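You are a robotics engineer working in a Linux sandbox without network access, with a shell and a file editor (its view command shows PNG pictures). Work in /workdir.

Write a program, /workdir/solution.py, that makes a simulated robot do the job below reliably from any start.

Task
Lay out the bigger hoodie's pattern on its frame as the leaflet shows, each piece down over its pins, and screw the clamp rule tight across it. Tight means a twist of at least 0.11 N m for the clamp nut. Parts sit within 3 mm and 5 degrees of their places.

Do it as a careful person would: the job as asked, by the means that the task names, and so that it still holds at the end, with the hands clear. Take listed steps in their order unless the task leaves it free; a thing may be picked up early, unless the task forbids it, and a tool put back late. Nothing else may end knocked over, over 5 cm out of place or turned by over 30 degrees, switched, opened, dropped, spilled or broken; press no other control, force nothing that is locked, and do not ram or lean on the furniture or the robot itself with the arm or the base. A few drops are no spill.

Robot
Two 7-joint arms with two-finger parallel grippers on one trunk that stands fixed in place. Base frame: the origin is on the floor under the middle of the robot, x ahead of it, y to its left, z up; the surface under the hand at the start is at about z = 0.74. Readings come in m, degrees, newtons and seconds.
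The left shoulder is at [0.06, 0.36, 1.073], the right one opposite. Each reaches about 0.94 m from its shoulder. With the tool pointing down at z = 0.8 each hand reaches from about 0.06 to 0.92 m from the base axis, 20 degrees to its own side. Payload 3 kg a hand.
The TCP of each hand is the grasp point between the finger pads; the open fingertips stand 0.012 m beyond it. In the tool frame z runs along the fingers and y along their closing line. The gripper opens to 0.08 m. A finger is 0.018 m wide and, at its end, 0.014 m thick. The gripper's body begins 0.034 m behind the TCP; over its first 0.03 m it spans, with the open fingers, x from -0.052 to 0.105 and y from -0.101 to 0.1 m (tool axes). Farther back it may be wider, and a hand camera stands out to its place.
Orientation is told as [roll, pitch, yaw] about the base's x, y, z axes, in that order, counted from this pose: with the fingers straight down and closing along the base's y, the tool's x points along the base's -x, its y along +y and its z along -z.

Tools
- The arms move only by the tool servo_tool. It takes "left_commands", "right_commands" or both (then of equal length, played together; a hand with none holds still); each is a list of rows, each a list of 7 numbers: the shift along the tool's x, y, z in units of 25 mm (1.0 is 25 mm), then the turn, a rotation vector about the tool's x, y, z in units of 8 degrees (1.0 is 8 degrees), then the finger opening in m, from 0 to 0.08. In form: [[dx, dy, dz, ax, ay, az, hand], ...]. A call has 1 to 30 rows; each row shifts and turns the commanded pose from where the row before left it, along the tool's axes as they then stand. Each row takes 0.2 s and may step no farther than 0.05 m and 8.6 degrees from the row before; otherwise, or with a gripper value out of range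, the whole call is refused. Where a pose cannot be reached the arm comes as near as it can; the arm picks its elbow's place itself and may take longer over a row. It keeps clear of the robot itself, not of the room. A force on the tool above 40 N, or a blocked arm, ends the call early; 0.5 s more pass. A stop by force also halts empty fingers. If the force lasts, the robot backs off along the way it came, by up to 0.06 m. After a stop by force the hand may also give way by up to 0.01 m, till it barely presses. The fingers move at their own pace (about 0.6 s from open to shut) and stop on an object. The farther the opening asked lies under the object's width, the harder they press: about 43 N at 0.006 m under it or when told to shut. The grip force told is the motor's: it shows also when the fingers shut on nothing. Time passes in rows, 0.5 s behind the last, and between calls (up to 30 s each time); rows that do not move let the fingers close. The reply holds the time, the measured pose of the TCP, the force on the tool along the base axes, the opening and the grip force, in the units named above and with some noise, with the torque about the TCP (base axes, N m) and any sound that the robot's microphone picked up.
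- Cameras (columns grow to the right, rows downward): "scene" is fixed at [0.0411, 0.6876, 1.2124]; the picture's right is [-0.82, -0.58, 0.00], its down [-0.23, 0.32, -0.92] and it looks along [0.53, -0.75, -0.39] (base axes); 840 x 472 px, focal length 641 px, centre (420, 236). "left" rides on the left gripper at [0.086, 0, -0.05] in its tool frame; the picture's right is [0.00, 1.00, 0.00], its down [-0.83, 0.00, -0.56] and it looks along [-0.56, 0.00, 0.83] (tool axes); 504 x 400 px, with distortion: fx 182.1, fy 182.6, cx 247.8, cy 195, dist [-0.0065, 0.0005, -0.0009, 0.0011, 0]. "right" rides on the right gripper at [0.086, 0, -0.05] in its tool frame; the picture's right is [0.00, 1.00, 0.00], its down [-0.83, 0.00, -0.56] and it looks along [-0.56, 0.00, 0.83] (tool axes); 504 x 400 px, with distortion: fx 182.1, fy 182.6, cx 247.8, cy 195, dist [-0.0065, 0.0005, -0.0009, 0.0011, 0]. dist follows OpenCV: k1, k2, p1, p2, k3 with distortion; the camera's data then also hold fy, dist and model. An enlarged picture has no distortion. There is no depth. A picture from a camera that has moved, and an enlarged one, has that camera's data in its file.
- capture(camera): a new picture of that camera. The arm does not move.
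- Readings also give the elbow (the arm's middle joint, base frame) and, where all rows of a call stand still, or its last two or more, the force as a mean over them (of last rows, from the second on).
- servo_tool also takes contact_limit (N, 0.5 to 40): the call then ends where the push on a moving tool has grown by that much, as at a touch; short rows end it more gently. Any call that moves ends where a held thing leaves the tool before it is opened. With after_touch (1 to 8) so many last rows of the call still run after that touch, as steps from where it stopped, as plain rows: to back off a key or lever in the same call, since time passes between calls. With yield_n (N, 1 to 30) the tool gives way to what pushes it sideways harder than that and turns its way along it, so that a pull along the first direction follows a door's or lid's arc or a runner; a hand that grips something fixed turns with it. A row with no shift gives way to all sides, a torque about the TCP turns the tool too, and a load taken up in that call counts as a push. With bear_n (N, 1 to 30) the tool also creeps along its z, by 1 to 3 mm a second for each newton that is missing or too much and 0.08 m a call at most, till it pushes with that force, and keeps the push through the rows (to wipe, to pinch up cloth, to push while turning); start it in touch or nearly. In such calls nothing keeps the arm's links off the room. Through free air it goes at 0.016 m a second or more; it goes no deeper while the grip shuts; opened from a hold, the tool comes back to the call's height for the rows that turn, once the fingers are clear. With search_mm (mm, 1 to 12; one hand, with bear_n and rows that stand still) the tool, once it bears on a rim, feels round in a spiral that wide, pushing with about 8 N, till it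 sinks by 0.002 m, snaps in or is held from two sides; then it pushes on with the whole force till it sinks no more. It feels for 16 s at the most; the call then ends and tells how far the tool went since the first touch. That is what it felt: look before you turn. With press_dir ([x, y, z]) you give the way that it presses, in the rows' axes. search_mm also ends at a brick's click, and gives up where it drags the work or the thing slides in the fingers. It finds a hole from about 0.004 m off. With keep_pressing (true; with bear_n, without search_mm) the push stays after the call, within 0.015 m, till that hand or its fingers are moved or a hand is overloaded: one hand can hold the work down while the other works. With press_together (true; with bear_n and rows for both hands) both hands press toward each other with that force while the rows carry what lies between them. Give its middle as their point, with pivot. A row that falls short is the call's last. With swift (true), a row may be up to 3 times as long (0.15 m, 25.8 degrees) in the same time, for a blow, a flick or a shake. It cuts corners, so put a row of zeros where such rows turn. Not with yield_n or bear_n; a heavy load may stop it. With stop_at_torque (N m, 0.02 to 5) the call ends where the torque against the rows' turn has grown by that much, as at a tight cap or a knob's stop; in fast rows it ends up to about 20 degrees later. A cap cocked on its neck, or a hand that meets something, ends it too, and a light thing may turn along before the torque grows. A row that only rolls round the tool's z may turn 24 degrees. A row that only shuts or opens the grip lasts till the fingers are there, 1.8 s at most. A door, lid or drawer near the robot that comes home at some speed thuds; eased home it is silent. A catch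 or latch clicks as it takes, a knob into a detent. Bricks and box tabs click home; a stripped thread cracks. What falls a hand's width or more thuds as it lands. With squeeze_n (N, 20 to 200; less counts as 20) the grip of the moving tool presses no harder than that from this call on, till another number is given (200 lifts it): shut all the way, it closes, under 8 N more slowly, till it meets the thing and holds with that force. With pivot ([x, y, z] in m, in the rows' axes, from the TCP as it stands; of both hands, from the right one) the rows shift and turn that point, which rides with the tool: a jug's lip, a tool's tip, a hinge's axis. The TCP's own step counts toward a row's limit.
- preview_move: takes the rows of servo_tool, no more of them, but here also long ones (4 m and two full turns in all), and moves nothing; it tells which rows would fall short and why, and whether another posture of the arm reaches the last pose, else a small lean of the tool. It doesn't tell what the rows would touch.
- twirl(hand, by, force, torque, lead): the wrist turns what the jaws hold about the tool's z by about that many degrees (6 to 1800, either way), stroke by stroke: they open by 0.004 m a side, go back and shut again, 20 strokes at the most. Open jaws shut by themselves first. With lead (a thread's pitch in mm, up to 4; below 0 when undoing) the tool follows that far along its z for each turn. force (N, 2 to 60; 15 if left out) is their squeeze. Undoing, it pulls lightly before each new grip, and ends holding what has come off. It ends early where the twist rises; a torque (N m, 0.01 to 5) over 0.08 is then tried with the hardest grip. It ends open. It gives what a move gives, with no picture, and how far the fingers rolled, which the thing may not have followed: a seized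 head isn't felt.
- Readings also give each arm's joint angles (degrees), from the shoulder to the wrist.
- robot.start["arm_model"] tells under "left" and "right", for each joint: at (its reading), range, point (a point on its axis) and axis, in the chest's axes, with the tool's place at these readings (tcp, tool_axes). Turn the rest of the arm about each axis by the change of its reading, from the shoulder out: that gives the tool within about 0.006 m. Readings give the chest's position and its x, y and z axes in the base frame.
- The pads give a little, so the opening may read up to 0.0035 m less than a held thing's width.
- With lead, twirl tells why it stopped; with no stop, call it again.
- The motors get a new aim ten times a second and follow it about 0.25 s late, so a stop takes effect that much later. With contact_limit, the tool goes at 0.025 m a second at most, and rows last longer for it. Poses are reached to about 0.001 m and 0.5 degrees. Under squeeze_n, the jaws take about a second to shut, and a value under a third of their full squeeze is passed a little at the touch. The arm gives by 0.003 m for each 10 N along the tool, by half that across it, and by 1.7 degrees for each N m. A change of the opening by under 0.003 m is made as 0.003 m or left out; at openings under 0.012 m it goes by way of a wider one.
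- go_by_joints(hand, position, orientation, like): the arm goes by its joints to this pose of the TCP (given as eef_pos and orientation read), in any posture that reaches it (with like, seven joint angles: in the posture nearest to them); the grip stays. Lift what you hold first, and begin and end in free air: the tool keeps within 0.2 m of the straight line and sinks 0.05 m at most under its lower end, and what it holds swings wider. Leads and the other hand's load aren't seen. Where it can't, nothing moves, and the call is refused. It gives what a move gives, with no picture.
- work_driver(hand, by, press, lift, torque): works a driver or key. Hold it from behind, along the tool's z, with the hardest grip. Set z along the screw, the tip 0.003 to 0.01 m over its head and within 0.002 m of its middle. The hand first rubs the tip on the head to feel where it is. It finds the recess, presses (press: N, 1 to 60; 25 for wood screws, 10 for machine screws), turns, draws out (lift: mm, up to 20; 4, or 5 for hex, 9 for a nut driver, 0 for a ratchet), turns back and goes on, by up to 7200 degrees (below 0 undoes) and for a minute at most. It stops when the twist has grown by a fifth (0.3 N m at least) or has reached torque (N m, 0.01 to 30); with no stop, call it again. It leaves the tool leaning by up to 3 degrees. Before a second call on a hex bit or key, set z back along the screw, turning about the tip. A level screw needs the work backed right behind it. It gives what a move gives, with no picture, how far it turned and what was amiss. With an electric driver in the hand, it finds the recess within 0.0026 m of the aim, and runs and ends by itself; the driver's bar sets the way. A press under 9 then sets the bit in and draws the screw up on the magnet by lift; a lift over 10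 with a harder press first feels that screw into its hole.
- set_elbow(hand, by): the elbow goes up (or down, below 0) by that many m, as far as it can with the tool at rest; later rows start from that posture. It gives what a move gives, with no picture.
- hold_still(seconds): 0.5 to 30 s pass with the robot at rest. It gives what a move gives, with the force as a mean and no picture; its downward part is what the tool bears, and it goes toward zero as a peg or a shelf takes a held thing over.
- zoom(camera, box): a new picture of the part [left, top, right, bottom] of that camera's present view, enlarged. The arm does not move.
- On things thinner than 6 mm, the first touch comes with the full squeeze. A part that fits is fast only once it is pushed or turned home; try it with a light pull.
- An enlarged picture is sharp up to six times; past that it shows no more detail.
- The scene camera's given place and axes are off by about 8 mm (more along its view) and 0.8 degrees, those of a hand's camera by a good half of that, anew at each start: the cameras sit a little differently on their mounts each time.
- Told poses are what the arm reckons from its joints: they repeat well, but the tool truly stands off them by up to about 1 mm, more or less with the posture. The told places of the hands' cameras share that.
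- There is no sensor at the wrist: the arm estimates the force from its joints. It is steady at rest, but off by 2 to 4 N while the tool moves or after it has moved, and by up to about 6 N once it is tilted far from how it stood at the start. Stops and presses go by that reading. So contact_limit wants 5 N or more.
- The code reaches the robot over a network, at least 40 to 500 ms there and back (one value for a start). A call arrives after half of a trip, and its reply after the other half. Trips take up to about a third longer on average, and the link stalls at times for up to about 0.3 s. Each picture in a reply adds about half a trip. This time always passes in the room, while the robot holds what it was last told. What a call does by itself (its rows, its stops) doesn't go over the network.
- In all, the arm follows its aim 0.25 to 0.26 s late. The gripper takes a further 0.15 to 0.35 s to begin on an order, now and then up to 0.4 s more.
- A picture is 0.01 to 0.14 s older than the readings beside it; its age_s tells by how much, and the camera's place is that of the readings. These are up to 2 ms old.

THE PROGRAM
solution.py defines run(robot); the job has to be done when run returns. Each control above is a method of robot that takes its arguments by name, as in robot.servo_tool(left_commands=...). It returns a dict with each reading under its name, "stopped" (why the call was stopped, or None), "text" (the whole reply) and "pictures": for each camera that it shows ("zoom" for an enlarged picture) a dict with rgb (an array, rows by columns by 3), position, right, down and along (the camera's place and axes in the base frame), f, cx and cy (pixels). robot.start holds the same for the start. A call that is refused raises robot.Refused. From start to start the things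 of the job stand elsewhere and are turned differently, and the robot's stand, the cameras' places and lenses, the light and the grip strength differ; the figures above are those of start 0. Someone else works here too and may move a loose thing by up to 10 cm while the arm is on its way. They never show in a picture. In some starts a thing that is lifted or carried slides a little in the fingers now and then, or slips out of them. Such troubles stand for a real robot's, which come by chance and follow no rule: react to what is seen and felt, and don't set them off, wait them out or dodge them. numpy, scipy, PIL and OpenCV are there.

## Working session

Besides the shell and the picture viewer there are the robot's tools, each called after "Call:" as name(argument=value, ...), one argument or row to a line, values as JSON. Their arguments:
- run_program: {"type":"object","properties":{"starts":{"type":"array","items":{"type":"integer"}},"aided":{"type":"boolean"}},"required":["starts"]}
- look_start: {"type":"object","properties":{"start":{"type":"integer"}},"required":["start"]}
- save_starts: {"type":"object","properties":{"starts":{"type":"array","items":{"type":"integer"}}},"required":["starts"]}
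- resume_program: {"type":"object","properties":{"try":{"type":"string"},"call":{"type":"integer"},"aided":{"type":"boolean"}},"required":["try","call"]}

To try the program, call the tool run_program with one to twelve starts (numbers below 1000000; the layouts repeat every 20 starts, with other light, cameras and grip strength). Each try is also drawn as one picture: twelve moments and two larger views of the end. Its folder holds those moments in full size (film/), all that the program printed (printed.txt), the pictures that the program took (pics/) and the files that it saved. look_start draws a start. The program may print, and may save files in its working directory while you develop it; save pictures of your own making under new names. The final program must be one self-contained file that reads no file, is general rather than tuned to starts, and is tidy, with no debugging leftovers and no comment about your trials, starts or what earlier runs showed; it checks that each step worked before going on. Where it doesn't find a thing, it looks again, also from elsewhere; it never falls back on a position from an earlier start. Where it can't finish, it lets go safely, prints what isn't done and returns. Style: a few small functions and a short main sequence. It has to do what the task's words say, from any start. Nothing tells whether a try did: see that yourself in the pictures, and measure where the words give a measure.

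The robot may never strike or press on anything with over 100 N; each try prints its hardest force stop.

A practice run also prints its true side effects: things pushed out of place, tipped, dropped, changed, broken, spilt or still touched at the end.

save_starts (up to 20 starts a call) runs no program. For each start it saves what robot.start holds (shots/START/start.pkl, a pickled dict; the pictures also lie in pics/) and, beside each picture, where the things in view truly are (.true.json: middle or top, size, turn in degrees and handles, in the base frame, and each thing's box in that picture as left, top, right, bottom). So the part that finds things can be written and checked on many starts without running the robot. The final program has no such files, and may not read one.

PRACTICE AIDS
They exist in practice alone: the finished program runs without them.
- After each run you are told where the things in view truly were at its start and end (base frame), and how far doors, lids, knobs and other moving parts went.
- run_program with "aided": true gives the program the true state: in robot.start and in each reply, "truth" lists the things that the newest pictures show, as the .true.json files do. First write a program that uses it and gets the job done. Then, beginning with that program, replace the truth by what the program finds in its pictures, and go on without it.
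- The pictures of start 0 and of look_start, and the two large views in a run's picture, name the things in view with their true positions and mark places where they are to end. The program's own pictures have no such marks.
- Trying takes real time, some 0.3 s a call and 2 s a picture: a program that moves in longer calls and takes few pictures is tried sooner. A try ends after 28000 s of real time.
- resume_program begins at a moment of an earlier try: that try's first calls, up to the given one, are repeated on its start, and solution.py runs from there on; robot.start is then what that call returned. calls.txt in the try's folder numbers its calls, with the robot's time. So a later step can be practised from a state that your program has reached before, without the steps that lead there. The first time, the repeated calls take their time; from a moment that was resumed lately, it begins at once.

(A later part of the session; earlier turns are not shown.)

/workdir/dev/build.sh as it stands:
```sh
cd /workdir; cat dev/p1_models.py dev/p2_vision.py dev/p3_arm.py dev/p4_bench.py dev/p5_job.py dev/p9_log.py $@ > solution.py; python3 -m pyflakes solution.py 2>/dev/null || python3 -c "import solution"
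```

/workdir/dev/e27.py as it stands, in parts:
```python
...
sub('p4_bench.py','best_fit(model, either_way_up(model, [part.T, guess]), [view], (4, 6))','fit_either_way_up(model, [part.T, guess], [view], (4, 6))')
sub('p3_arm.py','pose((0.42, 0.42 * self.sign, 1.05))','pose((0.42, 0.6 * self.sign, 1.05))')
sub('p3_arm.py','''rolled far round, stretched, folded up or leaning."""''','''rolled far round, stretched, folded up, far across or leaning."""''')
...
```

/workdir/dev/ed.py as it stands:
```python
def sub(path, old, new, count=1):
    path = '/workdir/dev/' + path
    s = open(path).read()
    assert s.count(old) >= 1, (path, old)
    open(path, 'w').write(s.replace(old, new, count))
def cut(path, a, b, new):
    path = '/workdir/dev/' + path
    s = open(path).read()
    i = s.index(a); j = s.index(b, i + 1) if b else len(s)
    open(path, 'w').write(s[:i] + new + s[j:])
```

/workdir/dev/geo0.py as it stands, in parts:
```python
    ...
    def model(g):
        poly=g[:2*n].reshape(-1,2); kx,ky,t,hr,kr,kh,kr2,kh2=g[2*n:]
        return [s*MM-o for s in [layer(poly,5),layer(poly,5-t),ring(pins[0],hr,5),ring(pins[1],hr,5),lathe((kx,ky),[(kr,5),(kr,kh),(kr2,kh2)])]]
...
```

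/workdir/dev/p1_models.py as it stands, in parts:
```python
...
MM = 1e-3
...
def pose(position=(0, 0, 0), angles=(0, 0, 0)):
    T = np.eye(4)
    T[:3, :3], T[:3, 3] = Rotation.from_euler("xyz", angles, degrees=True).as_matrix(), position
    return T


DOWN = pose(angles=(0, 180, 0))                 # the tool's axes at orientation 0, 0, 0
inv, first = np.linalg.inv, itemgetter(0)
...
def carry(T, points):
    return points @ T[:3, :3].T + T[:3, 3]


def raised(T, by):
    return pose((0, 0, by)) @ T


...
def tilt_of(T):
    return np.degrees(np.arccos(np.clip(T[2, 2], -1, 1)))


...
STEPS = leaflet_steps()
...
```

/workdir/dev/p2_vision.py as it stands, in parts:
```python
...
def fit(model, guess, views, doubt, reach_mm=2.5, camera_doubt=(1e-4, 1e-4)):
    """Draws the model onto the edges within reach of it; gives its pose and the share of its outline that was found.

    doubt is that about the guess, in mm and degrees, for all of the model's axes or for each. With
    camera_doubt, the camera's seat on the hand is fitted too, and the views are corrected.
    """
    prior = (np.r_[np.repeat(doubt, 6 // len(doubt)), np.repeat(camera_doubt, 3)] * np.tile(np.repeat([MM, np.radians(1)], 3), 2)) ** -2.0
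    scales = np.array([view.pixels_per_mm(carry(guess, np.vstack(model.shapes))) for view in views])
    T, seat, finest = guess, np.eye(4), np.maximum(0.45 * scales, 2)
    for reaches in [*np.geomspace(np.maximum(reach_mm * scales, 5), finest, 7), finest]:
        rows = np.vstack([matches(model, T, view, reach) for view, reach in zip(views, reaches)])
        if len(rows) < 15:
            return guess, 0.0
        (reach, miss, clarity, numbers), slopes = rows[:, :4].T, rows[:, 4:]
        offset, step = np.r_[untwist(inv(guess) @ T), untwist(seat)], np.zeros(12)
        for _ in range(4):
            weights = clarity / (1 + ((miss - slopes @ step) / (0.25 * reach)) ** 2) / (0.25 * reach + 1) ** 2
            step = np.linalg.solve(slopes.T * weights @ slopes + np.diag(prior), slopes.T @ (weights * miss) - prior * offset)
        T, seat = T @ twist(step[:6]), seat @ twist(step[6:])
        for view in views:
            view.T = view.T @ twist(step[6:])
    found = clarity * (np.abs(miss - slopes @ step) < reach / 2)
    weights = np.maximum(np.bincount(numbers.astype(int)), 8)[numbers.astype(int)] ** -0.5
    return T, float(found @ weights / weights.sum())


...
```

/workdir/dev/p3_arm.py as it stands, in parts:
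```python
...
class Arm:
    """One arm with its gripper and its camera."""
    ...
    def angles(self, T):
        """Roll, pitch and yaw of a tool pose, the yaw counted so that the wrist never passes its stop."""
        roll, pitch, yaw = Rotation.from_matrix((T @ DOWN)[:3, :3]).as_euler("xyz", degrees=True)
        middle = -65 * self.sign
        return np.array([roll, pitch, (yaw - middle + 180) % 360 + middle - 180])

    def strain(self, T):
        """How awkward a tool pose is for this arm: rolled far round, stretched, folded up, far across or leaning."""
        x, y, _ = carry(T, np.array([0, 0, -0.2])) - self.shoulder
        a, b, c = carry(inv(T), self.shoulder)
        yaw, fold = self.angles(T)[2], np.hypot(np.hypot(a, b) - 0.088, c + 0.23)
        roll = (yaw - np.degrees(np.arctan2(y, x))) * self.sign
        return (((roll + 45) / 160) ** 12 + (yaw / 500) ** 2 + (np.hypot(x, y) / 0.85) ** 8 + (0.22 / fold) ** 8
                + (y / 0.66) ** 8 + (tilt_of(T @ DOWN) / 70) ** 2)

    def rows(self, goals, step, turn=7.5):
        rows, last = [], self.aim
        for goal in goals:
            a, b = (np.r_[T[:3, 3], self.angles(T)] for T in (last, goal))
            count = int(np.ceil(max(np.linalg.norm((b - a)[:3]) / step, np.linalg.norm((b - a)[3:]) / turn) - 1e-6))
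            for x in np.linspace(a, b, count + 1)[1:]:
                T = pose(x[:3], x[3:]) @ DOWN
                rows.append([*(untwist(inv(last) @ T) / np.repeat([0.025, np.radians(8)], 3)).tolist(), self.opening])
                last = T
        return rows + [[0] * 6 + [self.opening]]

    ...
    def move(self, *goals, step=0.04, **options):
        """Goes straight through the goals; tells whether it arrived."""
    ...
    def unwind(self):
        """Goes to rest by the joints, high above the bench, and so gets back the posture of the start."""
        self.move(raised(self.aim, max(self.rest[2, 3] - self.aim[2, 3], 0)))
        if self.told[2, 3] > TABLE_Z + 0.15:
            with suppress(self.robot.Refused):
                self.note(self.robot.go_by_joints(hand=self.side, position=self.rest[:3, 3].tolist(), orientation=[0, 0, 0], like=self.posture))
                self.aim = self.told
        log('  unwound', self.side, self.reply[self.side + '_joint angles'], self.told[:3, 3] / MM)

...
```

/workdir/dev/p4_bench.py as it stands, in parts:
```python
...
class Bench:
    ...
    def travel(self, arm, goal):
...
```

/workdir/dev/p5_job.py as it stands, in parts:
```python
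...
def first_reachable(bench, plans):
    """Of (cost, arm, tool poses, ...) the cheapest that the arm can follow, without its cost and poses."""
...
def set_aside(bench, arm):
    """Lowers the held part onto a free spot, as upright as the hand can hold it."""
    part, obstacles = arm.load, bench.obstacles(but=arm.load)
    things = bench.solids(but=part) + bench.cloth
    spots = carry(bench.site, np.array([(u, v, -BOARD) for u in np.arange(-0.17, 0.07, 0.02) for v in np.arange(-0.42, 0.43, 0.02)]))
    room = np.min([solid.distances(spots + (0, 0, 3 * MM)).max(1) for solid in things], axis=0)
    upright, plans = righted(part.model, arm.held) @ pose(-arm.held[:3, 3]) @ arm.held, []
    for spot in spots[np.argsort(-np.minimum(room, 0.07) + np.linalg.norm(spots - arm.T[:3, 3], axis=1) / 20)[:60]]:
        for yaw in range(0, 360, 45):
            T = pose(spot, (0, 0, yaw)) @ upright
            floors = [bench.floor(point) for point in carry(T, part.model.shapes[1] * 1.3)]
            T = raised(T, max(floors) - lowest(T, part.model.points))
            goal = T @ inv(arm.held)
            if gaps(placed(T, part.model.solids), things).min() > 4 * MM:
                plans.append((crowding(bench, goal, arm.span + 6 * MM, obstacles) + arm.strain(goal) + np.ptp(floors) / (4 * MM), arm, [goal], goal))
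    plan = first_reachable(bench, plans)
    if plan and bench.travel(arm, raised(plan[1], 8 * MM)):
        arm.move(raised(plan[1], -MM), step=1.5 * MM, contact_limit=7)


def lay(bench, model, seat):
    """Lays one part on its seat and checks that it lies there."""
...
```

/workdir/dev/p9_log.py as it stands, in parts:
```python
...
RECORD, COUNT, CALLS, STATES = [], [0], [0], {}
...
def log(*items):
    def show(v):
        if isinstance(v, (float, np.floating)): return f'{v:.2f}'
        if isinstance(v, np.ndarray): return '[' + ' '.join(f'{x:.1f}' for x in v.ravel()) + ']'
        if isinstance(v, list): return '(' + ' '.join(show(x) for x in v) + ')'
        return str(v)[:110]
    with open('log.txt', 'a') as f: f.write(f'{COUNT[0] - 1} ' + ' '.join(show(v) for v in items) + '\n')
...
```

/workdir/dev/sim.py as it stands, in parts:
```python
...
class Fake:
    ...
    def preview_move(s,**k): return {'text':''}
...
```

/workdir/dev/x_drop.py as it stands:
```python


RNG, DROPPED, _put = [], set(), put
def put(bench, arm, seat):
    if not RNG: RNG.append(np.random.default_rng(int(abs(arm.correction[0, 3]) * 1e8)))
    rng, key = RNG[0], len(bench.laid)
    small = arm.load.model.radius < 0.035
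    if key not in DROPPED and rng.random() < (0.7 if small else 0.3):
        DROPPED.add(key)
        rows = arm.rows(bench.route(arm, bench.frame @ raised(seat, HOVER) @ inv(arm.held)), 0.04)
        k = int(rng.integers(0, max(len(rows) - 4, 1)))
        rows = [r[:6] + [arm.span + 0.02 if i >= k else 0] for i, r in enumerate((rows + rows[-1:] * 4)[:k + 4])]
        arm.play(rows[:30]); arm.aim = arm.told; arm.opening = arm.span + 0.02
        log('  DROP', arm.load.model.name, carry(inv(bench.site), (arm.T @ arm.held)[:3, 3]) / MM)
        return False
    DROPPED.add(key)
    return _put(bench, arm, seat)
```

```bash
cd /workdir/dev && cat > e29.py <<'E'
from ed import *
sub('p5_job.py','''    plan = first_reachable(bench, plans)
    if plan and bench.travel(arm, raised(plan[1], 8 * MM)):
        arm.move(raised(plan[1], -MM), step=1.5 * MM, contact_limit=7)
''','''    if plan := first_reachable(bench, plans):
        bench.travel(arm, raised(plan[1], 8 * MM))
    corners = carry(arm.T @ arm.held, part.model.points)
    arm.move(raised(arm.aim, min(map(bench.floor, corners)) - corners[:, 2].min() - MM), step=1.5 * MM, contact_limit=7)
''')
E
python3 e29.py; grep -n "def floor" -A4 p4_bench.py; sed -n '/^def set_aside/,/^def lay/p' p5_job.py
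```

```text
44:    def floor(self, point):
45-        """The height of the mat or the table below a point."""
46-        below = np.r_[point[:2], self.ground[0].points[:, 2].max() - MM]
47-        return max(solid.points[:, 2].max() for solid in self.ground if solid.distances(below).max() < 0)
48-
def set_aside(bench, arm):
    """Lowers the held part onto a free spot, as upright as the hand can hold it."""
    part, obstacles = arm.load, bench.obstacles(but=arm.load)
    things = bench.solids(but=part) + bench.cloth
    spots = carry(bench.site, np.array([(u, v, -BOARD) for u in np.arange(-0.17, 0.07, 0.02) for v in np.arange(-0.42, 0.43, 0.02)]))
    room = np.min([solid.distances(spots + (0, 0, 3 * MM)).max(1) for solid in things], axis=0)
    upright, plans = righted(part.model, arm.held) @ pose(-arm.held[:3, 3]) @ arm.held, []
    for spot in spots[np.argsort(-np.minimum(room, 0.07) + np.linalg.norm(spots - arm.T[:3, 3], axis=1) / 20)[:60]]:
        for yaw in range(0, 360, 45):
            T = pose(spot, (0, 0, yaw)) @ upright
            floors = [bench.floor(point) for point in carry(T, part.model.shapes[1] * 1.3)]
            T = raised(T, max(floors) - lowest(T, part.model.points))
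            goal = T @ inv(arm.held)
            if gaps(placed(T, part.model.solids), things).min() > 4 * MM:
                plans.append((crowding(bench, goal, arm.span + 6 * MM, obstacles) + arm.strain(goal) + np.ptp(floors) / (4 * MM), arm, [goal], goal))
    if plan := first_reachable(bench, plans):
        bench.travel(arm, raised(plan[1], 8 * MM))
    corners = carry(arm.T @ arm.held, part.model.points)
    arm.move(raised(arm.aim, min(map(bench.floor, corners)) - corners[:, 2].min() - MM), step=1.5 * MM, contact_limit=7)


def lay(bench, model, seat):
```

```bash
cd /workdir && cat dev/resume.sh dev/x_resume_lay.py; sh dev/resume.sh 027_start28 1284 dev/x_resume_lay.py; grep -n "CHECKPOINT 17" -A60 runs/027_start28/log.txt | grep -v "junk\|  frame\|STOP\|both\|miss" | cut -c1-100 | head -34
```

```text
# usage: resume.sh RUN CALL dev/x_file.py   (x_file defines go(bench))
cd /workdir; python3 - "$@" > tmp/state.py <<'P'
import sys,glob,pickle,base64
S=pickle.load(open(sorted(glob.glob(f'runs/{sys.argv[1]}*'))[0]+'/states.pkl','rb'))[int(sys.argv[2])]
print("import base64\nSTATE=pickle.loads(base64.b64decode(%r))\n_run2=run\ndef run(robot):\n    CALLS[0]=%d\n    _run2(robot, lambda r: go(restore(r, STATE)))"%(base64.b64encode(pickle.dumps(S)),int(sys.argv[2])))
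P
sh dev/build.sh $3 tmp/state.py


def go(bench):
    arm = bench.arms[0]
    try:
        for model, seat in STEPS[len(bench.laid):len(bench.laid) + 1]:
            lay(bench, model, seat)
        print('laid')
    except Stuck as e: print('stuck', e)
606:391 CHECKPOINT 17 call 1196
607-391 clamp nut 1592.10
608-391   plan 0.47 right ([-0.1 0.3 11.4] [0.0 0.1 20.3])
609-392   track 0.69 [0.7 1.3 -1.0 2.8 -6.4 0.8]
610-393   track 0.99 [-1.0 -0.5 0.7 -2.7 6.3 0.1]
612-393   width 22.90 24.90
613-393   DROP clamp nut [-0.9 140.3 55.1]
614-394   track 0.24 [12.1 -12.2 14.1 176.8 2.3 -6.6]
617-401   seen clamp nut 1 1.03 [-95.1 238.1 -3.0] 90.10
618-401 clamp nut 1630.00
619-401   plan 2.08 left ([-5.1 -10.1 -97.8])
620-402   track 0.95 [1.0 -0.9 0.3 -0.1 -0.5 -3.7]
621-403   track 0.62 [-0.5 0.5 0.8 4.2 6.0 -3.8]
622-403   width 22.60 24.90
623-403   plan 0.88 left ([0.1 52.1 0.0])
625-403 move failed left True [0.6 1.0 -3.3 0.0 0.2 0.2] (-43.90 43.40 47.90 136.60 -23.30 70.80 30.
626-404   track 0.71 [1.2 -1.4 -5.3 10.7 13.8 5.8]
627-404   unwound left (-23.60 -32.20 13.60 152.50 8.30 59.20 -16.10) [420.0 420.3 1050.3]
629-405 clamp nut 1664.40
630-405   plan 0.61 right ([-0.8 -10.5 11.5] [0.3 -0.0 10.4])
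631-406   track 0.95 [-2.9 1.3 -0.4 4.9 9.8 4.4]
632-407   track 0.95 [-0.5 0.3 0.3 -0.1 0.2 3.9]
634-410   seen clamp nut 1 0.96 [-126.3 320.1 -13.9] 0.52
635-410 clamp nut 1681.90
636-410   plan 0.59 right ([0.5 -0.1 35.8] [0.3 -0.1 30.3])
637-411   track 0.97 [-1.0 -0.0 0.2 -0.5 0.4 -0.2]
638-412   track 0.98 [0.4 0.0 -0.1 -0.1 -0.3 0.6]
640-412   width 22.90 25.20
641-413   held 0.99 [0.7 0.4 -0.3 0.3 -0.1 -0.5] [-0.7 -0.2 16.9] 0.84
644-415   held 0.97 [-0.0 0.3 -0.5 0.0 0.1 -0.2] [-0.6 -0.2 16.9] 0.74
648-416 move failed right True [-0.3 0.4 -0.6 0.2 -0.3 0.1] (7.20 47.20 43.10 108.60 -47.10 43.90 47
649-416   down [-0.1 -0.1 -0.4 -0.2 -0.5 -0.3] (0.50 -2.20 0.60)
650-417   track 0.95 [-0.2 -0.2 0.3 0.0 0.9 0.0]
652-418   lies [-0.3 -0.3 -0.1 -0.1 0.6 -0.3]
```

Call:
resume_program(
  try="027_start28",
  call=1284,
)

```text
start 28: the program ran to its end; ended at 1804 s after 67 calls; force stops 0; side effects: none; picture: runs/028_start28/film.png
truly, at the start (base frame, m): front piece middle [0.35, 0.265, 0.76], turned -86.0 degrees; front piece middle [0.53, -0.255, 0.76], turned -93.0 degrees; yoke piece middle [0.56, -0.34, 0.76], turned -78.0 degrees; yoke piece middle [0.426, 0.153, 0.76], turned -5.0 degrees; side panel middle [0.493, 0.374, 0.751], turned -73.0 degrees; side panel middle [0.402, -0.418, 0.757], turned 129.0 degrees; sleeve piece middle [0.36, -0.255, 0.76], turned -87.0 degrees; sleeve piece middle [0.48, 0.265, 0.76], turned -94.0 degrees; cuff piece middle [0.612, 0.298, 0.76], turned -24.0 degrees; cuff piece middle [0.435, -0.34, 0.76], turned -104.0 degrees; hood half middle [0.555, 0.185, 0.76], turned -75.0 degrees; hood half middle [0.445, -0.265, 0.76], turned -110.0 degrees; centre strip middle [0.35, -0.312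, 0.76], turned -90.0 degrees; neck insert middle [0.497, -0.34, 0.76], turned -65.0 degrees; hood gusset middle [0.315, 0.184, 0.76], turned 154.0 degrees; hem band middle [0.326, -0.102, 0.76], turned -90.0 degrees
truly, at the end (base frame, m): front piece middle [0.432, -0.075, 0.774], turned -90.0 degrees; front piece middle [0.432, -0.004, 0.774], turned -90.0 degrees; yoke piece middle [0.501, -0.076, 0.774], turned -91.0 degrees; yoke piece middle [0.501, -0.004, 0.774], turned -89.0 degrees; side panel middle [0.432, 0.031, 0.774], turned -90.0 degrees; side panel middle [0.432, -0.111, 0.774], turned -90.0 degrees; sleeve piece middle [0.456, -0.144, 0.774], turned -90.0 degrees; sleeve piece middle [0.456, 0.065, 0.774], turned -91.0 degrees; cuff piece middle [0.395, 0.065, 0.774], turned -90.0 degrees; cuff piece middle [0.395, -0.145, 0.774], turned 90.0 degrees; hood half middle [0.55, -0.071, 0.774], turned -91.0 degrees; hood half middle [0.551, -0.009, 0.774], turned -90.0 degrees; centre strip middle [0.432, -0.04, 0.774], turned -90.0 degrees; neck insert middle [0.502, -0.04, 0.774], turned -90.0 degrees; hood gusset middle [0.55, -0.04, 0.774], turned -90.0 degrees; hem band middle [0.375, -0.04, 0.774], turned -90.0 degrees
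laid
```

```bash
cd /workdir && sh dev/build.sh; grep -v "junk\|both" runs/028_start28/log.txt | cut -c1-130 | head -60; grep -n "seen clamp nut" runs/027_start28/log.txt | head -3
```

```text
-1 clamp nut 1715.60
-1   plan 1.54 left ([-11.3 -3.2 13.5])
0   track 0.99 [0.8 -0.6 -1.1 -1.9 0.7 -1.6]
1   track 0.98 [-0.3 -0.3 0.1 -1.0 -0.2 -1.7]
1   width 22.90 25.10
1   plan 1.07 left ([-0.3 36.1 -225.1])
1 move failed left False [14.8 12.7 -55.8 41.7 -12.2 -68.5] (40.00 53.90 43.00 87.30 -58.70 74.30 -42.70)
2   track 0.97 [-0.3 -0.8 -2.0 -16.3 1.9 -2.4]
2 move failed left False [112.7 -862.9 247.9 -29.0 12.8 142.8] (43.10 57.00 40.90 84.50 -59.00 73.40 -41.90)
2 move failed left False [-99.5 12.6 227.0 0.0 -0.0 -0.0] (43.20 57.00 40.90 84.50 -59.00 73.40 -41.90)
2   unwound left (43.20 57.00 40.90 84.50 -59.00 73.40 -41.90) [305.9 -262.6 801.9]
2 move failed left False [-99.3 12.6 227.0 0.0 -0.0 -0.0] (43.20 57.00 40.90 84.50 -59.00 73.40 -41.90)
2   unwound left (43.20 57.00 40.90 84.50 -59.00 73.40 -41.90) [306.0 -262.6 801.9]
2 move failed left False [112.7 -863.0 248.0 -29.0 12.8 142.8] (43.20 57.00 40.90 84.50 -59.00 73.40 -41.90)
2 move failed left False [-99.3 12.6 226.9 0.0 -0.0 -0.0] (43.20 57.00 40.90 84.50 -59.00 73.40 -41.90)
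2   unwound left (43.20 57.00 40.90 84.50 -59.00 73.40 -41.90) [306.0 -262.6 802.0]
3   frame 1.00 0.79 [-0.9 -0.9 -0.2 0.3 0.1 0.0]
3 clamp nut 1768.80
3   plan 1.39 left ([0.2 -0.0 -15.0] [0.2 0.2 -19.7])
4   track 0.98 [0.2 0.5 0.1 0.8 -0.5 -2.9]
5   track 0.99 [-0.3 0.0 -0.0 -0.2 0.3 -2.1]
5   width 22.60 25.10
6   held 0.94 [-0.2 -0.6 -0.3 -0.1 0.2 -2.4] [-0.4 -0.4 16.0] 0.49
7   frame 1.00 0.72 [0.4 0.2 -0.0 -0.3 -0.0 -0.1]
7   miss [1.0 0.6 0.8]
8   held 0.94 [-0.2 0.2 0.0 0.1 0.0 -0.2] [-0.3 -0.5 16.0] 0.40
9   frame 1.00 0.71 [0.1 0.1 0.0 0.0 0.0 0.0]
9   miss [0.6 0.7 0.4]
9   down [0.3 0.5 -0.3 0.0 0.1 -0.4] (-0.30 -0.10 -2.80)
10   track 0.98 [0.4 -0.3 0.1 0.4 -0.7 0.6]
11   frame 1.00 0.75 [-0.2 -0.0 0.2 0.2 -0.0 0.0]
11   lies [0.6 -0.0 0.1 0.6 -0.4 -0.4]
16:37   seen clamp nut 1 1.00 [-106.3 239.3 -13.6] 0.30
18:43   seen clamp nut 1 0.62 [-206.5 -200.1 -19.8] 14.97
34:66   seen clamp nut 2 0.00 [98.7 119.2 0.9] 118.29
```

```bash
cd /workdir && sed -n 1,3p runs/028_start28/calls.txt | cut -c1-200; sed -n 8,26p runs/028_start28/calls.txt | cut -c1-160; cat > dev/x_text.py <<'E'


def go(bench):
    play, reach = Arm.play, Arm.reaches
    def play_(self, rows, **o):
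        ok = play(self, rows, **o)
        t = self.reply['text']
        with open('texts.txt', 'a') as f: f.write(f'--- {CALLS[0]} {self.side} rows {len(rows)}\n' + t[:900] + '\n')
        return ok
    Arm.play = play_
    pm = bench.robot.r.preview_move
    def reaches_(self, goals):
        t = self.robot.preview_move(**{f"{self.side}_commands": self.rows(goals, 0.2, 40)})["text"]
        with open('texts.txt', 'a') as f: f.write(f'--- {CALLS[0]} preview {self.side}\n' + t[:900] + '\n')
        return "fall short" not in t
    Arm.reaches = reaches_
    for p in bench.loose: log(p.model.name, (inv(bench.site) @ p.T)[:3, 3] / MM, tilt_of(p.T), p.T[:3, 3] / MM)
    try:
        for model, seat in STEPS[len(bench.laid):len(bench.laid) + 1]:
            lay(bench, model, seat)
        print('laid')
    except Stuck as e: print('stuck', e)
E
sh dev/resume.sh 027_start28 1284 dev/x_text.py
```

```text
1 2.8 s servo_tool
2 5.4 s servo_tool
3 5.6 s zoom
8 11.7 s zoom
9 16.2 s servo_tool
10 16.3 s zoom
11 18.8 s servo_tool
12 18.9 s zoom
13 21.0 s servo_tool
14 21.1 s zoom
15 24.7 s servo_tool
16 27.1 s servo_tool
17 27.3 s zoom
18 27.7 s zoom
19 29.8 s servo_tool
20 29.9 s zoom
21 33.0 s servo_tool
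22 33.1 s zoom
23 37.6 s servo_tool
24 37.8 s zoom
25 40.2 s servo_tool
26 40.4 s zoom
```

Call:
resume_program(
  try="027_start28",
  call=1284,
)

```text
start 28: the program ran to its end; ended at 1811 s after 75 calls; force stops 0; side effects: none; picture: runs/029_start28/film.png
truly, at the start (base frame, m): front piece middle [0.35, 0.265, 0.76], turned -86.0 degrees; front piece middle [0.53, -0.255, 0.76], turned -93.0 degrees; yoke piece middle [0.56, -0.34, 0.76], turned -78.0 degrees; yoke piece middle [0.426, 0.153, 0.76], turned -5.0 degrees; side panel middle [0.493, 0.374, 0.751], turned -73.0 degrees; side panel middle [0.402, -0.418, 0.757], turned 129.0 degrees; sleeve piece middle [0.36, -0.255, 0.76], turned -87.0 degrees; sleeve piece middle [0.48, 0.265, 0.76], turned -94.0 degrees; cuff piece middle [0.612, 0.298, 0.76], turned -24.0 degrees; cuff piece middle [0.435, -0.34, 0.76], turned -104.0 degrees; hood half middle [0.555, 0.185, 0.76], turned -75.0 degrees; hood half middle [0.445, -0.265, 0.76], turned -110.0 degrees; centre strip middle [0.35, -0.312, 0.76], turned -90.0 degrees; neck insert middle [0.497, -0.34, 0.76], turned -65.0 degrees; hood gusset middle [0.315, 0.184, 0.76], turned 154.0 degrees; hem band middle [0.326, -0.102, 0.76], turned -90.0 degrees
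truly, at the end (base frame, m): front piece middle [0.432, -0.075, 0.774], turned -90.0 degrees; front piece middle [0.432, -0.004, 0.774], turned -90.0 degrees; yoke piece middle [0.501, -0.076, 0.774], turned -91.0 degrees; yoke piece middle [0.501, -0.004, 0.774], turned -89.0 degrees; side panel middle [0.432, 0.031, 0.774], turned -90.0 degrees; side panel middle [0.432, -0.111, 0.774], turned -90.0 degrees; sleeve piece middle [0.456, -0.144, 0.774], turned -90.0 degrees; sleeve piece middle [0.456, 0.065, 0.774], turned -91.0 degrees; cuff piece middle [0.395, 0.065, 0.774], turned -90.0 degrees; cuff piece middle [0.395, -0.145, 0.774], turned 90.0 degrees; hood half middle [0.55, -0.071, 0.774], turned -91.0 degrees; hood half middle [0.551, -0.009, 0.774], turned -90.0 degrees; centre strip middle [0.432, -0.04, 0.774], turned -90.0 degrees; neck insert middle [0.502, -0.04, 0.774], turned -90.0 degrees; hood gusset middle [0.55, -0.04, 0.774], turned -90.0 degrees; hem band middle [0.375, -0.04, 0.774], turned -90.0 degrees
laid
```

```bash
cd /workdir && sh dev/build.sh; head -3 runs/029_start28/log.txt; grep -v "^left_\|^right_\|^time_s\|^chest" runs/029_start28/texts.txt | cut -c1-420 | head -46
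```

```text
-1 clamp nut [-200.2 -201.7 -16.5] 44.43 [271.6 -242.4 745.8]
-1 clamp nut 1715.60
-1   plan 1.54 left ([-11.3 -3.2 13.5])
--- 1286 right rows 20
right joints allow a turn about the tool's z of: [200.0, -180.0]
--- 1287 preview left
left hand would fall short: row 5, 6, 7, 8, 9, 10, 11, 12, 13, 14, 15 (row 5: the arm would meet the robot's body; short by 0.025 m and 6.0 degrees; another posture of the arm reaches the last pose)
--- 1288 preview left
left hand would fall short: row 5, 6, 7, 8, 9, 10, 11, 12, 13, 14 (row 5: the arm would meet the robot's body; short by 0.025 m and 6.0 degrees; another posture of the arm reaches the last pose)
--- 1289 preview left
left hand would fall short: row 5, 6, 7, 8, 9, 10, 11, 12, 13, 14, 15 (row 5: the arm would meet the robot's body; short by 0.025 m and 6.0 degrees; another posture of the arm reaches the last pose)
--- 1290 preview left
left hand would fall short: row 5, 6, 7, 8, 9, 10, 11, 12, 13 (row 5: the arm would meet the robot's body; short by 0.025 m and 6.0 degrees; another posture of the arm reaches the last pose)
--- 1291 preview left
left hand would fall short: row 5, 6, 7, 8, 9, 10, 11, 12, 13 (row 5: the arm would meet the robot's body; short by 0.025 m and 6.0 degrees; another posture of the arm reaches the last pose)
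--- 1292 preview left
left hand would fall short: row 5, 6, 7, 8, 9 (row 5: the arm would meet the robot's body; short by 0.025 m and 6.0 degrees; another posture of the arm reaches the last pose)
--- 1293 preview left
left hand would fall short: row 5, 6, 7 (row 5: the arm would meet the robot's body; short by 0.025 m and 6.0 degrees; another posture of the arm reaches the last pose)
--- 1294 preview left
left hand would fall short: row 5, 6, 7 (row 5: the arm would meet the robot's body; short by 0.025 m and 6.0 degrees; another posture of the arm reaches the last pose)
--- 1295 preview left
left hand would fall short: row 5, 6, 7, 8, 9, 10, 11, 12, 13, 14, 15, 16 (row 5: the arm would meet the robot's body; short by 0.025 m and 6.0 degrees; another posture of the arm reaches the last pose)
--- 1296 preview left
left hand would fall short: row 5, 6, 7 (row 5: the arm would meet the robot's body; short by 0.025 m and 6.0 degrees; another posture of the arm reaches the last pose)
--- 1297 preview left
left hand would fall short: row 5, 6, 7, 8, 9, 10, 11, 12, 13, 14 (row 5: the arm would meet the robot's body; short by 0.025 m and 6.0 degrees; another posture of the arm reaches the last pose)
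--- 1298 preview left
every row is in reach
--- 1299 left rows 20
left joints allow a turn about the tool's z of: [340.0, -70.0]
--- 1301 left rows 2
left joints allow a turn about the tool's z of: [330.0, -70.0]
--- 1302 left rows 6
left joints allow a turn about the tool's z of: [340.0, -70.0]
--- 1304 left rows 2
left joints allow a turn about the tool's z of: [330.0, -70.0]
--- 1305 left rows 2
left joints allow a turn about the tool's z of: [330.0, -70.0]
--- 1306 left rows 2
left joints allow a turn about the tool's z of: [330.0, -70.0]
--- 1307 left rows 2
left joints allow a turn about the tool's z of: [330.0, -70.0]
--- 1308 left rows 2
left joints allow a turn about the tool's z of: [330.0, -70.0]
--- 1309 left rows 4
left joints allow a turn about the tool's z of: [330.0, -70.0]
--- 1310 left rows 4
left joints allow a turn about the tool's z of: [330.0, -70.0]
```

```bash
cd /workdir && grep -v "junk\|both" runs/029_start28/log.txt | cut -c1-130 | sed -n 4,30p;  grep -v "^left_\|^right_\|^time_s\|^chest\|joints allow" runs/029_start28/texts.txt | cut -c1-330 | sed -n '/--- 1310/,$p' | head -40
```

```text
0   track 0.89 [0.2 -0.9 -1.2 -2.5 2.1 -1.4]
1   track 0.96 [0.4 -0.0 0.1 -0.4 -1.8 -1.6]
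1   width 22.90 24.80
1   plan 1.09 left ([0.0 35.8 -225.0])
1 move failed left False [14.4 13.0 -55.3 42.2 -12.3 -67.7] (40.50 54.00 42.70 86.80 -58.10 74.80 -43.80)
2   track 0.96 [-0.3 -1.4 -1.9 -16.1 3.2 -2.8]
2 move failed left False [114.7 -863.6 249.2 -29.1 13.7 143.9] (32.60 70.00 61.10 82.70 -77.40 86.60 -39.00)
2 move failed left False [-100.2 15.8 227.6 0.0 -0.0 0.0] (32.60 70.00 61.10 82.70 -77.40 86.60 -39.00)
2   unwound left (32.60 70.00 61.10 82.70 -77.40 86.60 -39.00) [304.2 -263.4 800.6]
2 move failed left False [-100.2 15.8 227.6 0.0 -0.0 0.0] (32.60 70.00 61.10 82.70 -77.40 86.60 -39.00)
2   unwound left (32.60 70.00 61.10 82.70 -77.40 86.60 -39.00) [304.2 -263.4 800.6]
2 move failed left False [114.7 -863.6 249.2 -29.1 13.7 143.9] (32.60 70.00 61.10 82.70 -77.40 86.60 -39.00)
2 move failed left False [-100.2 15.8 227.6 0.0 -0.0 0.0] (32.60 70.00 61.10 82.70 -77.40 86.60 -39.00)
2   unwound left (32.60 70.00 61.10 82.70 -77.40 86.60 -39.00) [304.2 -263.4 800.6]
3   frame 1.00 0.84 [-0.9 -0.5 -0.6 0.3 0.1 0.0]
3 clamp nut 1770.90
3   plan 1.37 left ([0.2 -0.1 -15.2] [0.2 0.2 -19.7])
4   track 0.95 [-0.2 0.4 0.0 0.5 -0.5 -2.3]
5   track 0.98 [0.0 -0.2 -0.4 -0.2 0.3 -2.6]
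5   width 22.60 24.80
6   held 0.93 [0.3 1.0 0.2 0.1 -0.0 -2.8] [0.4 -0.4 15.7] -0.71
7   frame 1.00 0.73 [0.1 0.0 0.4 -0.1 -0.1 -0.1]
7   miss [1.3 1.1 0.6]
8   held 0.94 [-0.0 -0.0 0.4 0.1 0.1 -0.2] [0.3 -0.4 15.7] -0.64
9   frame 1.00 0.75 [-0.3 -0.1 0.4 -0.0 0.1 -0.2]
9   miss [1.1 0.3 0.1]
10   held 0.95 [0.2 0.4 0.4 0.0 -0.0 -0.3] [0.4 -0.4 15.6] -0.75
--- 1310 left rows 4
--- 1311 preview left
left hand would fall short: row 5, 6, 7, 8, 9, 10 (row 5: the arm would meet the other arm; short by 0.002 m and 21.0 degrees; another posture of the arm reaches the last pose)
--- 1312 preview left
every row is in reach
--- 1313 left rows 30
left hand out of reach, approached as far as the arm can: row 25 (row 25: the arm would meet the other arm; short by 0.002 m and 6.0 degrees)
--- 1314 left rows 8
left hand out of reach, approached as far as the arm can: row 1 (row 1: the arm would meet the other arm; short by 0.002 m and 7.0 degrees)
--- 1315 left rows 30
--- 1316 left rows 12
--- 1317 left rows 4
--- 1318 left rows 4
--- 1320 left rows 25
left hand out of reach, approached as far as the arm can: row 1 (row 1: the arm would meet the other arm; short by 0.025 m and 0.0 degrees)
--- 1321 left rows 8
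left hand out of reach, approached as far as the arm can: row 1 (row 1: the arm would meet the other arm; short by 0.036 m and 0.0 degrees)
--- 1322 left rows 8
left hand out of reach, approached as far as the arm can: row 1 (row 1: the arm would meet the other arm; short by 0.036 m and 0.0 degrees)
--- 1323 left rows 25
left hand out of reach, approached as far as the arm can: row 1 (row 1: the arm would meet the other arm; short by 0.024 m and 0.0 degrees)
--- 1324 left rows 8
left hand out of reach, approached as far as the arm can: row 1 (row 1: the arm would meet the other arm; short by 0.036 m and 0.0 degrees)
--- 1325 right rows 14
--- 1327 right rows 14
--- 1328 preview left
every row is in reach
--- 1329 left rows 21
--- 1331 left rows 2
--- 1332 left rows 5
--- 1334 left rows 2
--- 1335 left rows 2
--- 1336 left rows 2
--- 1337 left rows 2
--- 1338 left rows 2
--- 1339 left rows 4
--- 1340 left rows 4
--- 1341 left rows 8
--- 1342 left rows 2
--- 1343 left rows 2
```

```bash
cd /workdir/dev && cat > e30.py <<'E'
from ed import *
cut('p3_arm.py','    def strain','    def rows','''    def strain(self, T):
        """How awkward a tool pose is for this arm: rolled far round, stretched, folded up, near the other arm or leaning."""
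        x, y, _ = carry(T, np.array([0, 0, -0.2])) - self.shoulder
        a, b, c = carry(inv(T), self.shoulder)
        yaw, fold = self.angles(T)[2], np.hypot(np.hypot(a, b) - 0.088, c + 0.23)
        roll = (yaw - np.degrees(np.arctan2(y, x))) * self.sign
        limits = [np.hypot(x, y) / 0.85, 0.22 / fold, y / 0.66, 0.27 / np.hypot(x, y + 2 * self.shoulder[1])]
        return ((roll + 45) / 160) ** 12 + (yaw / 500) ** 2 + np.power(limits, 8).sum() + (tilt_of(T @ DOWN) / 70) ** 2

''')
sub('p3_arm.py','''        self.move(raised(self.aim, max(self.rest[2, 3] - self.aim[2, 3], 0)))
''','''        for _ in range(4):
            if self.move(raised(self.aim, max(self.rest[2, 3] - self.aim[2, 3], 0))):
                break
            self.move(pose((self.rest - self.aim)[:3, 3] / 12) @ self.aim, contact_limit=10)
''')
E
python3 e30.py; cd ..; sh dev/resume.sh 027_start28 1284 dev/x_text.py
```

```text
(no output)
```

Call:
resume_program(
  try="027_start28",
  call=1284,
)

```text
start 28: the program ran to its end; ended at 1789 s after 53 calls; force stops 0; side effects: none; picture: runs/030_start28/film.png
truly, at the start (base frame, m): front piece middle [0.35, 0.265, 0.76], turned -86.0 degrees; front piece middle [0.53, -0.255, 0.76], turned -93.0 degrees; yoke piece middle [0.56, -0.34, 0.76], turned -78.0 degrees; yoke piece middle [0.426, 0.153, 0.76], turned -5.0 degrees; side panel middle [0.493, 0.374, 0.751], turned -73.0 degrees; side panel middle [0.402, -0.418, 0.757], turned 129.0 degrees; sleeve piece middle [0.36, -0.255, 0.76], turned -87.0 degrees; sleeve piece middle [0.48, 0.265, 0.76], turned -94.0 degrees; cuff piece middle [0.612, 0.298, 0.76], turned -24.0 degrees; cuff piece middle [0.435, -0.34, 0.76], turned -104.0 degrees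; hood half middle [0.555, 0.185, 0.76], turned -75.0 degrees; hood half middle [0.445, -0.265, 0.76], turned -110.0 degrees; centre strip middle [0.35, -0.312, 0.76], turned -90.0 degrees; neck insert middle [0.497, -0.34, 0.76], turned -65.0 degrees; hood gusset middle [0.315, 0.184, 0.76], turned 154.0 degrees; hem band middle [0.326, -0.102, 0.76], turned -90.0 degrees
truly, at the end (base frame, m): front piece middle [0.432, -0.075, 0.774], turned -90.0 degrees; front piece middle [0.432, -0.004, 0.774], turned -90.0 degrees; yoke piece middle [0.501, -0.076, 0.774], turned -91.0 degrees; yoke piece middle [0.501, -0.004, 0.774], turned -89.0 degrees; side panel middle [0.432, 0.031, 0.774], turned -90.0 degrees; side panel middle [0.431, -0.111, 0.774], turned -90.0 degrees; sleeve piece middle [0.455, -0.144, 0.774], turned -90.0 degrees; sleeve piece middle [0.456, 0.065, 0.774], turned -91.0 degrees; cuff piece middle [0.395, 0.065, 0.774], turned -90.0 degrees; cuff piece middle [0.394, -0.145, 0.774], turned 90.0 degrees; hood half middle [0.55, -0.071, 0.774], turned -91.0 degrees; hood half middle [0.551, -0.009, 0.774], turned -90.0 degrees; centre strip middle [0.432, -0.04, 0.774], turned -90.0 degrees; neck insert middle [0.502, -0.04, 0.774], turned -90.0 degrees; hood gusset middle [0.55, -0.04, 0.774], turned -90.0 degrees; hem band middle [0.374, -0.04, 0.774], turned -90.0 degrees
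laid
```

```bash
cd /workdir && sh dev/build.sh; grep -v "junk\|both\|  frame\|miss" runs/030_start28/log.txt | cut -c1-130 | head -24; grep -c "preview" runs/030_start28/texts.txt; grep -n "clamp nut" runs/022_start8/log.txt | cut -c1-100 | head -12
```

```text
-1 clamp nut [-200.2 -201.7 -16.5] 44.43 [271.6 -242.4 745.8]
-1 clamp nut 1715.60
-1   plan 2.36 right ([-11.8 16.4 9.5])
0   track 0.92 [0.3 -1.0 0.3 -2.2 0.8 -1.6]
1   track 0.98 [0.3 -0.5 -0.3 -0.1 0.0 -2.3]
1   width 22.60 24.90
1   plan 0.84 right ([0.5 49.6 0.2])
2   track 1.00 [0.2 -0.4 -1.3 -10.2 -0.0 -2.4]
2   unwound right (4.30 -23.00 -36.10 141.50 -15.90 58.20 -20.90) [420.3 -599.9 1049.6]
3 clamp nut 1755.20
3   plan 1.90 right ([-0.3 -0.4 9.8] [0.0 -0.2 -19.7])
4   track 0.98 [-0.1 -0.0 0.0 -1.0 -0.2 -3.0]
5   track 0.98 [-0.1 0.2 -0.5 0.2 0.3 -2.3]
5   width 22.60 24.90
6   held 0.95 [0.5 -0.5 0.1 -0.1 0.0 -2.9] [0.5 -0.2 16.0] -0.61
8   held 0.93 [0.3 -0.1 0.1 -0.1 -0.1 -0.4] [0.5 -0.3 16.0] -0.60
9   STOP 1333 8 (right hand): the force on the tool changed by as much as was asked; the commanded pose now lies on the row' s lin
9 move failed right True [0.7 0.5 0.6 -0.0 -0.0 -0.3] (-84.40 -43.20 117.60 140.20 69.60 39.90 -6.10)
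9   down [0.4 -0.2 -0.9 0.1 -0.2 -0.4] (-0.20 -2.70 0.20)
10   track 1.00 [0.1 -0.8 0.5 -0.7 0.1 0.5]
11   lies [0.1 -0.5 0.0 -0.5 -0.2 -0.3]
3
16:37   seen clamp nut 0.90 0.89 0.90 [-108.9 239.2 -14.2] 0.66 -0.29 1.00
21:44   seen clamp nut 0.57 0.43 0.44 [-205.7 -201.3 -19.2] 9.76 -0.72 0.80
34:64   seen clamp nut 0.62 0.42 0.36 [81.3 124.4 -0.6] 59.48 -9.35 0.01
38:80   seen clamp nut 0.94 0.94 0.95 [-199.4 -202.9 -16.2] 44.88 0.55 0.75
470:290 clamp nut 982.80
487:298 clamp nut 1013.80
497:302 clamp nut 1046.40
```

```bash
cd /workdir && sh dev/build.sh && cp solution.py tmp/solution_030.py && sh dev/build.sh dev/x_drop.py
```

```text
(no output)
```

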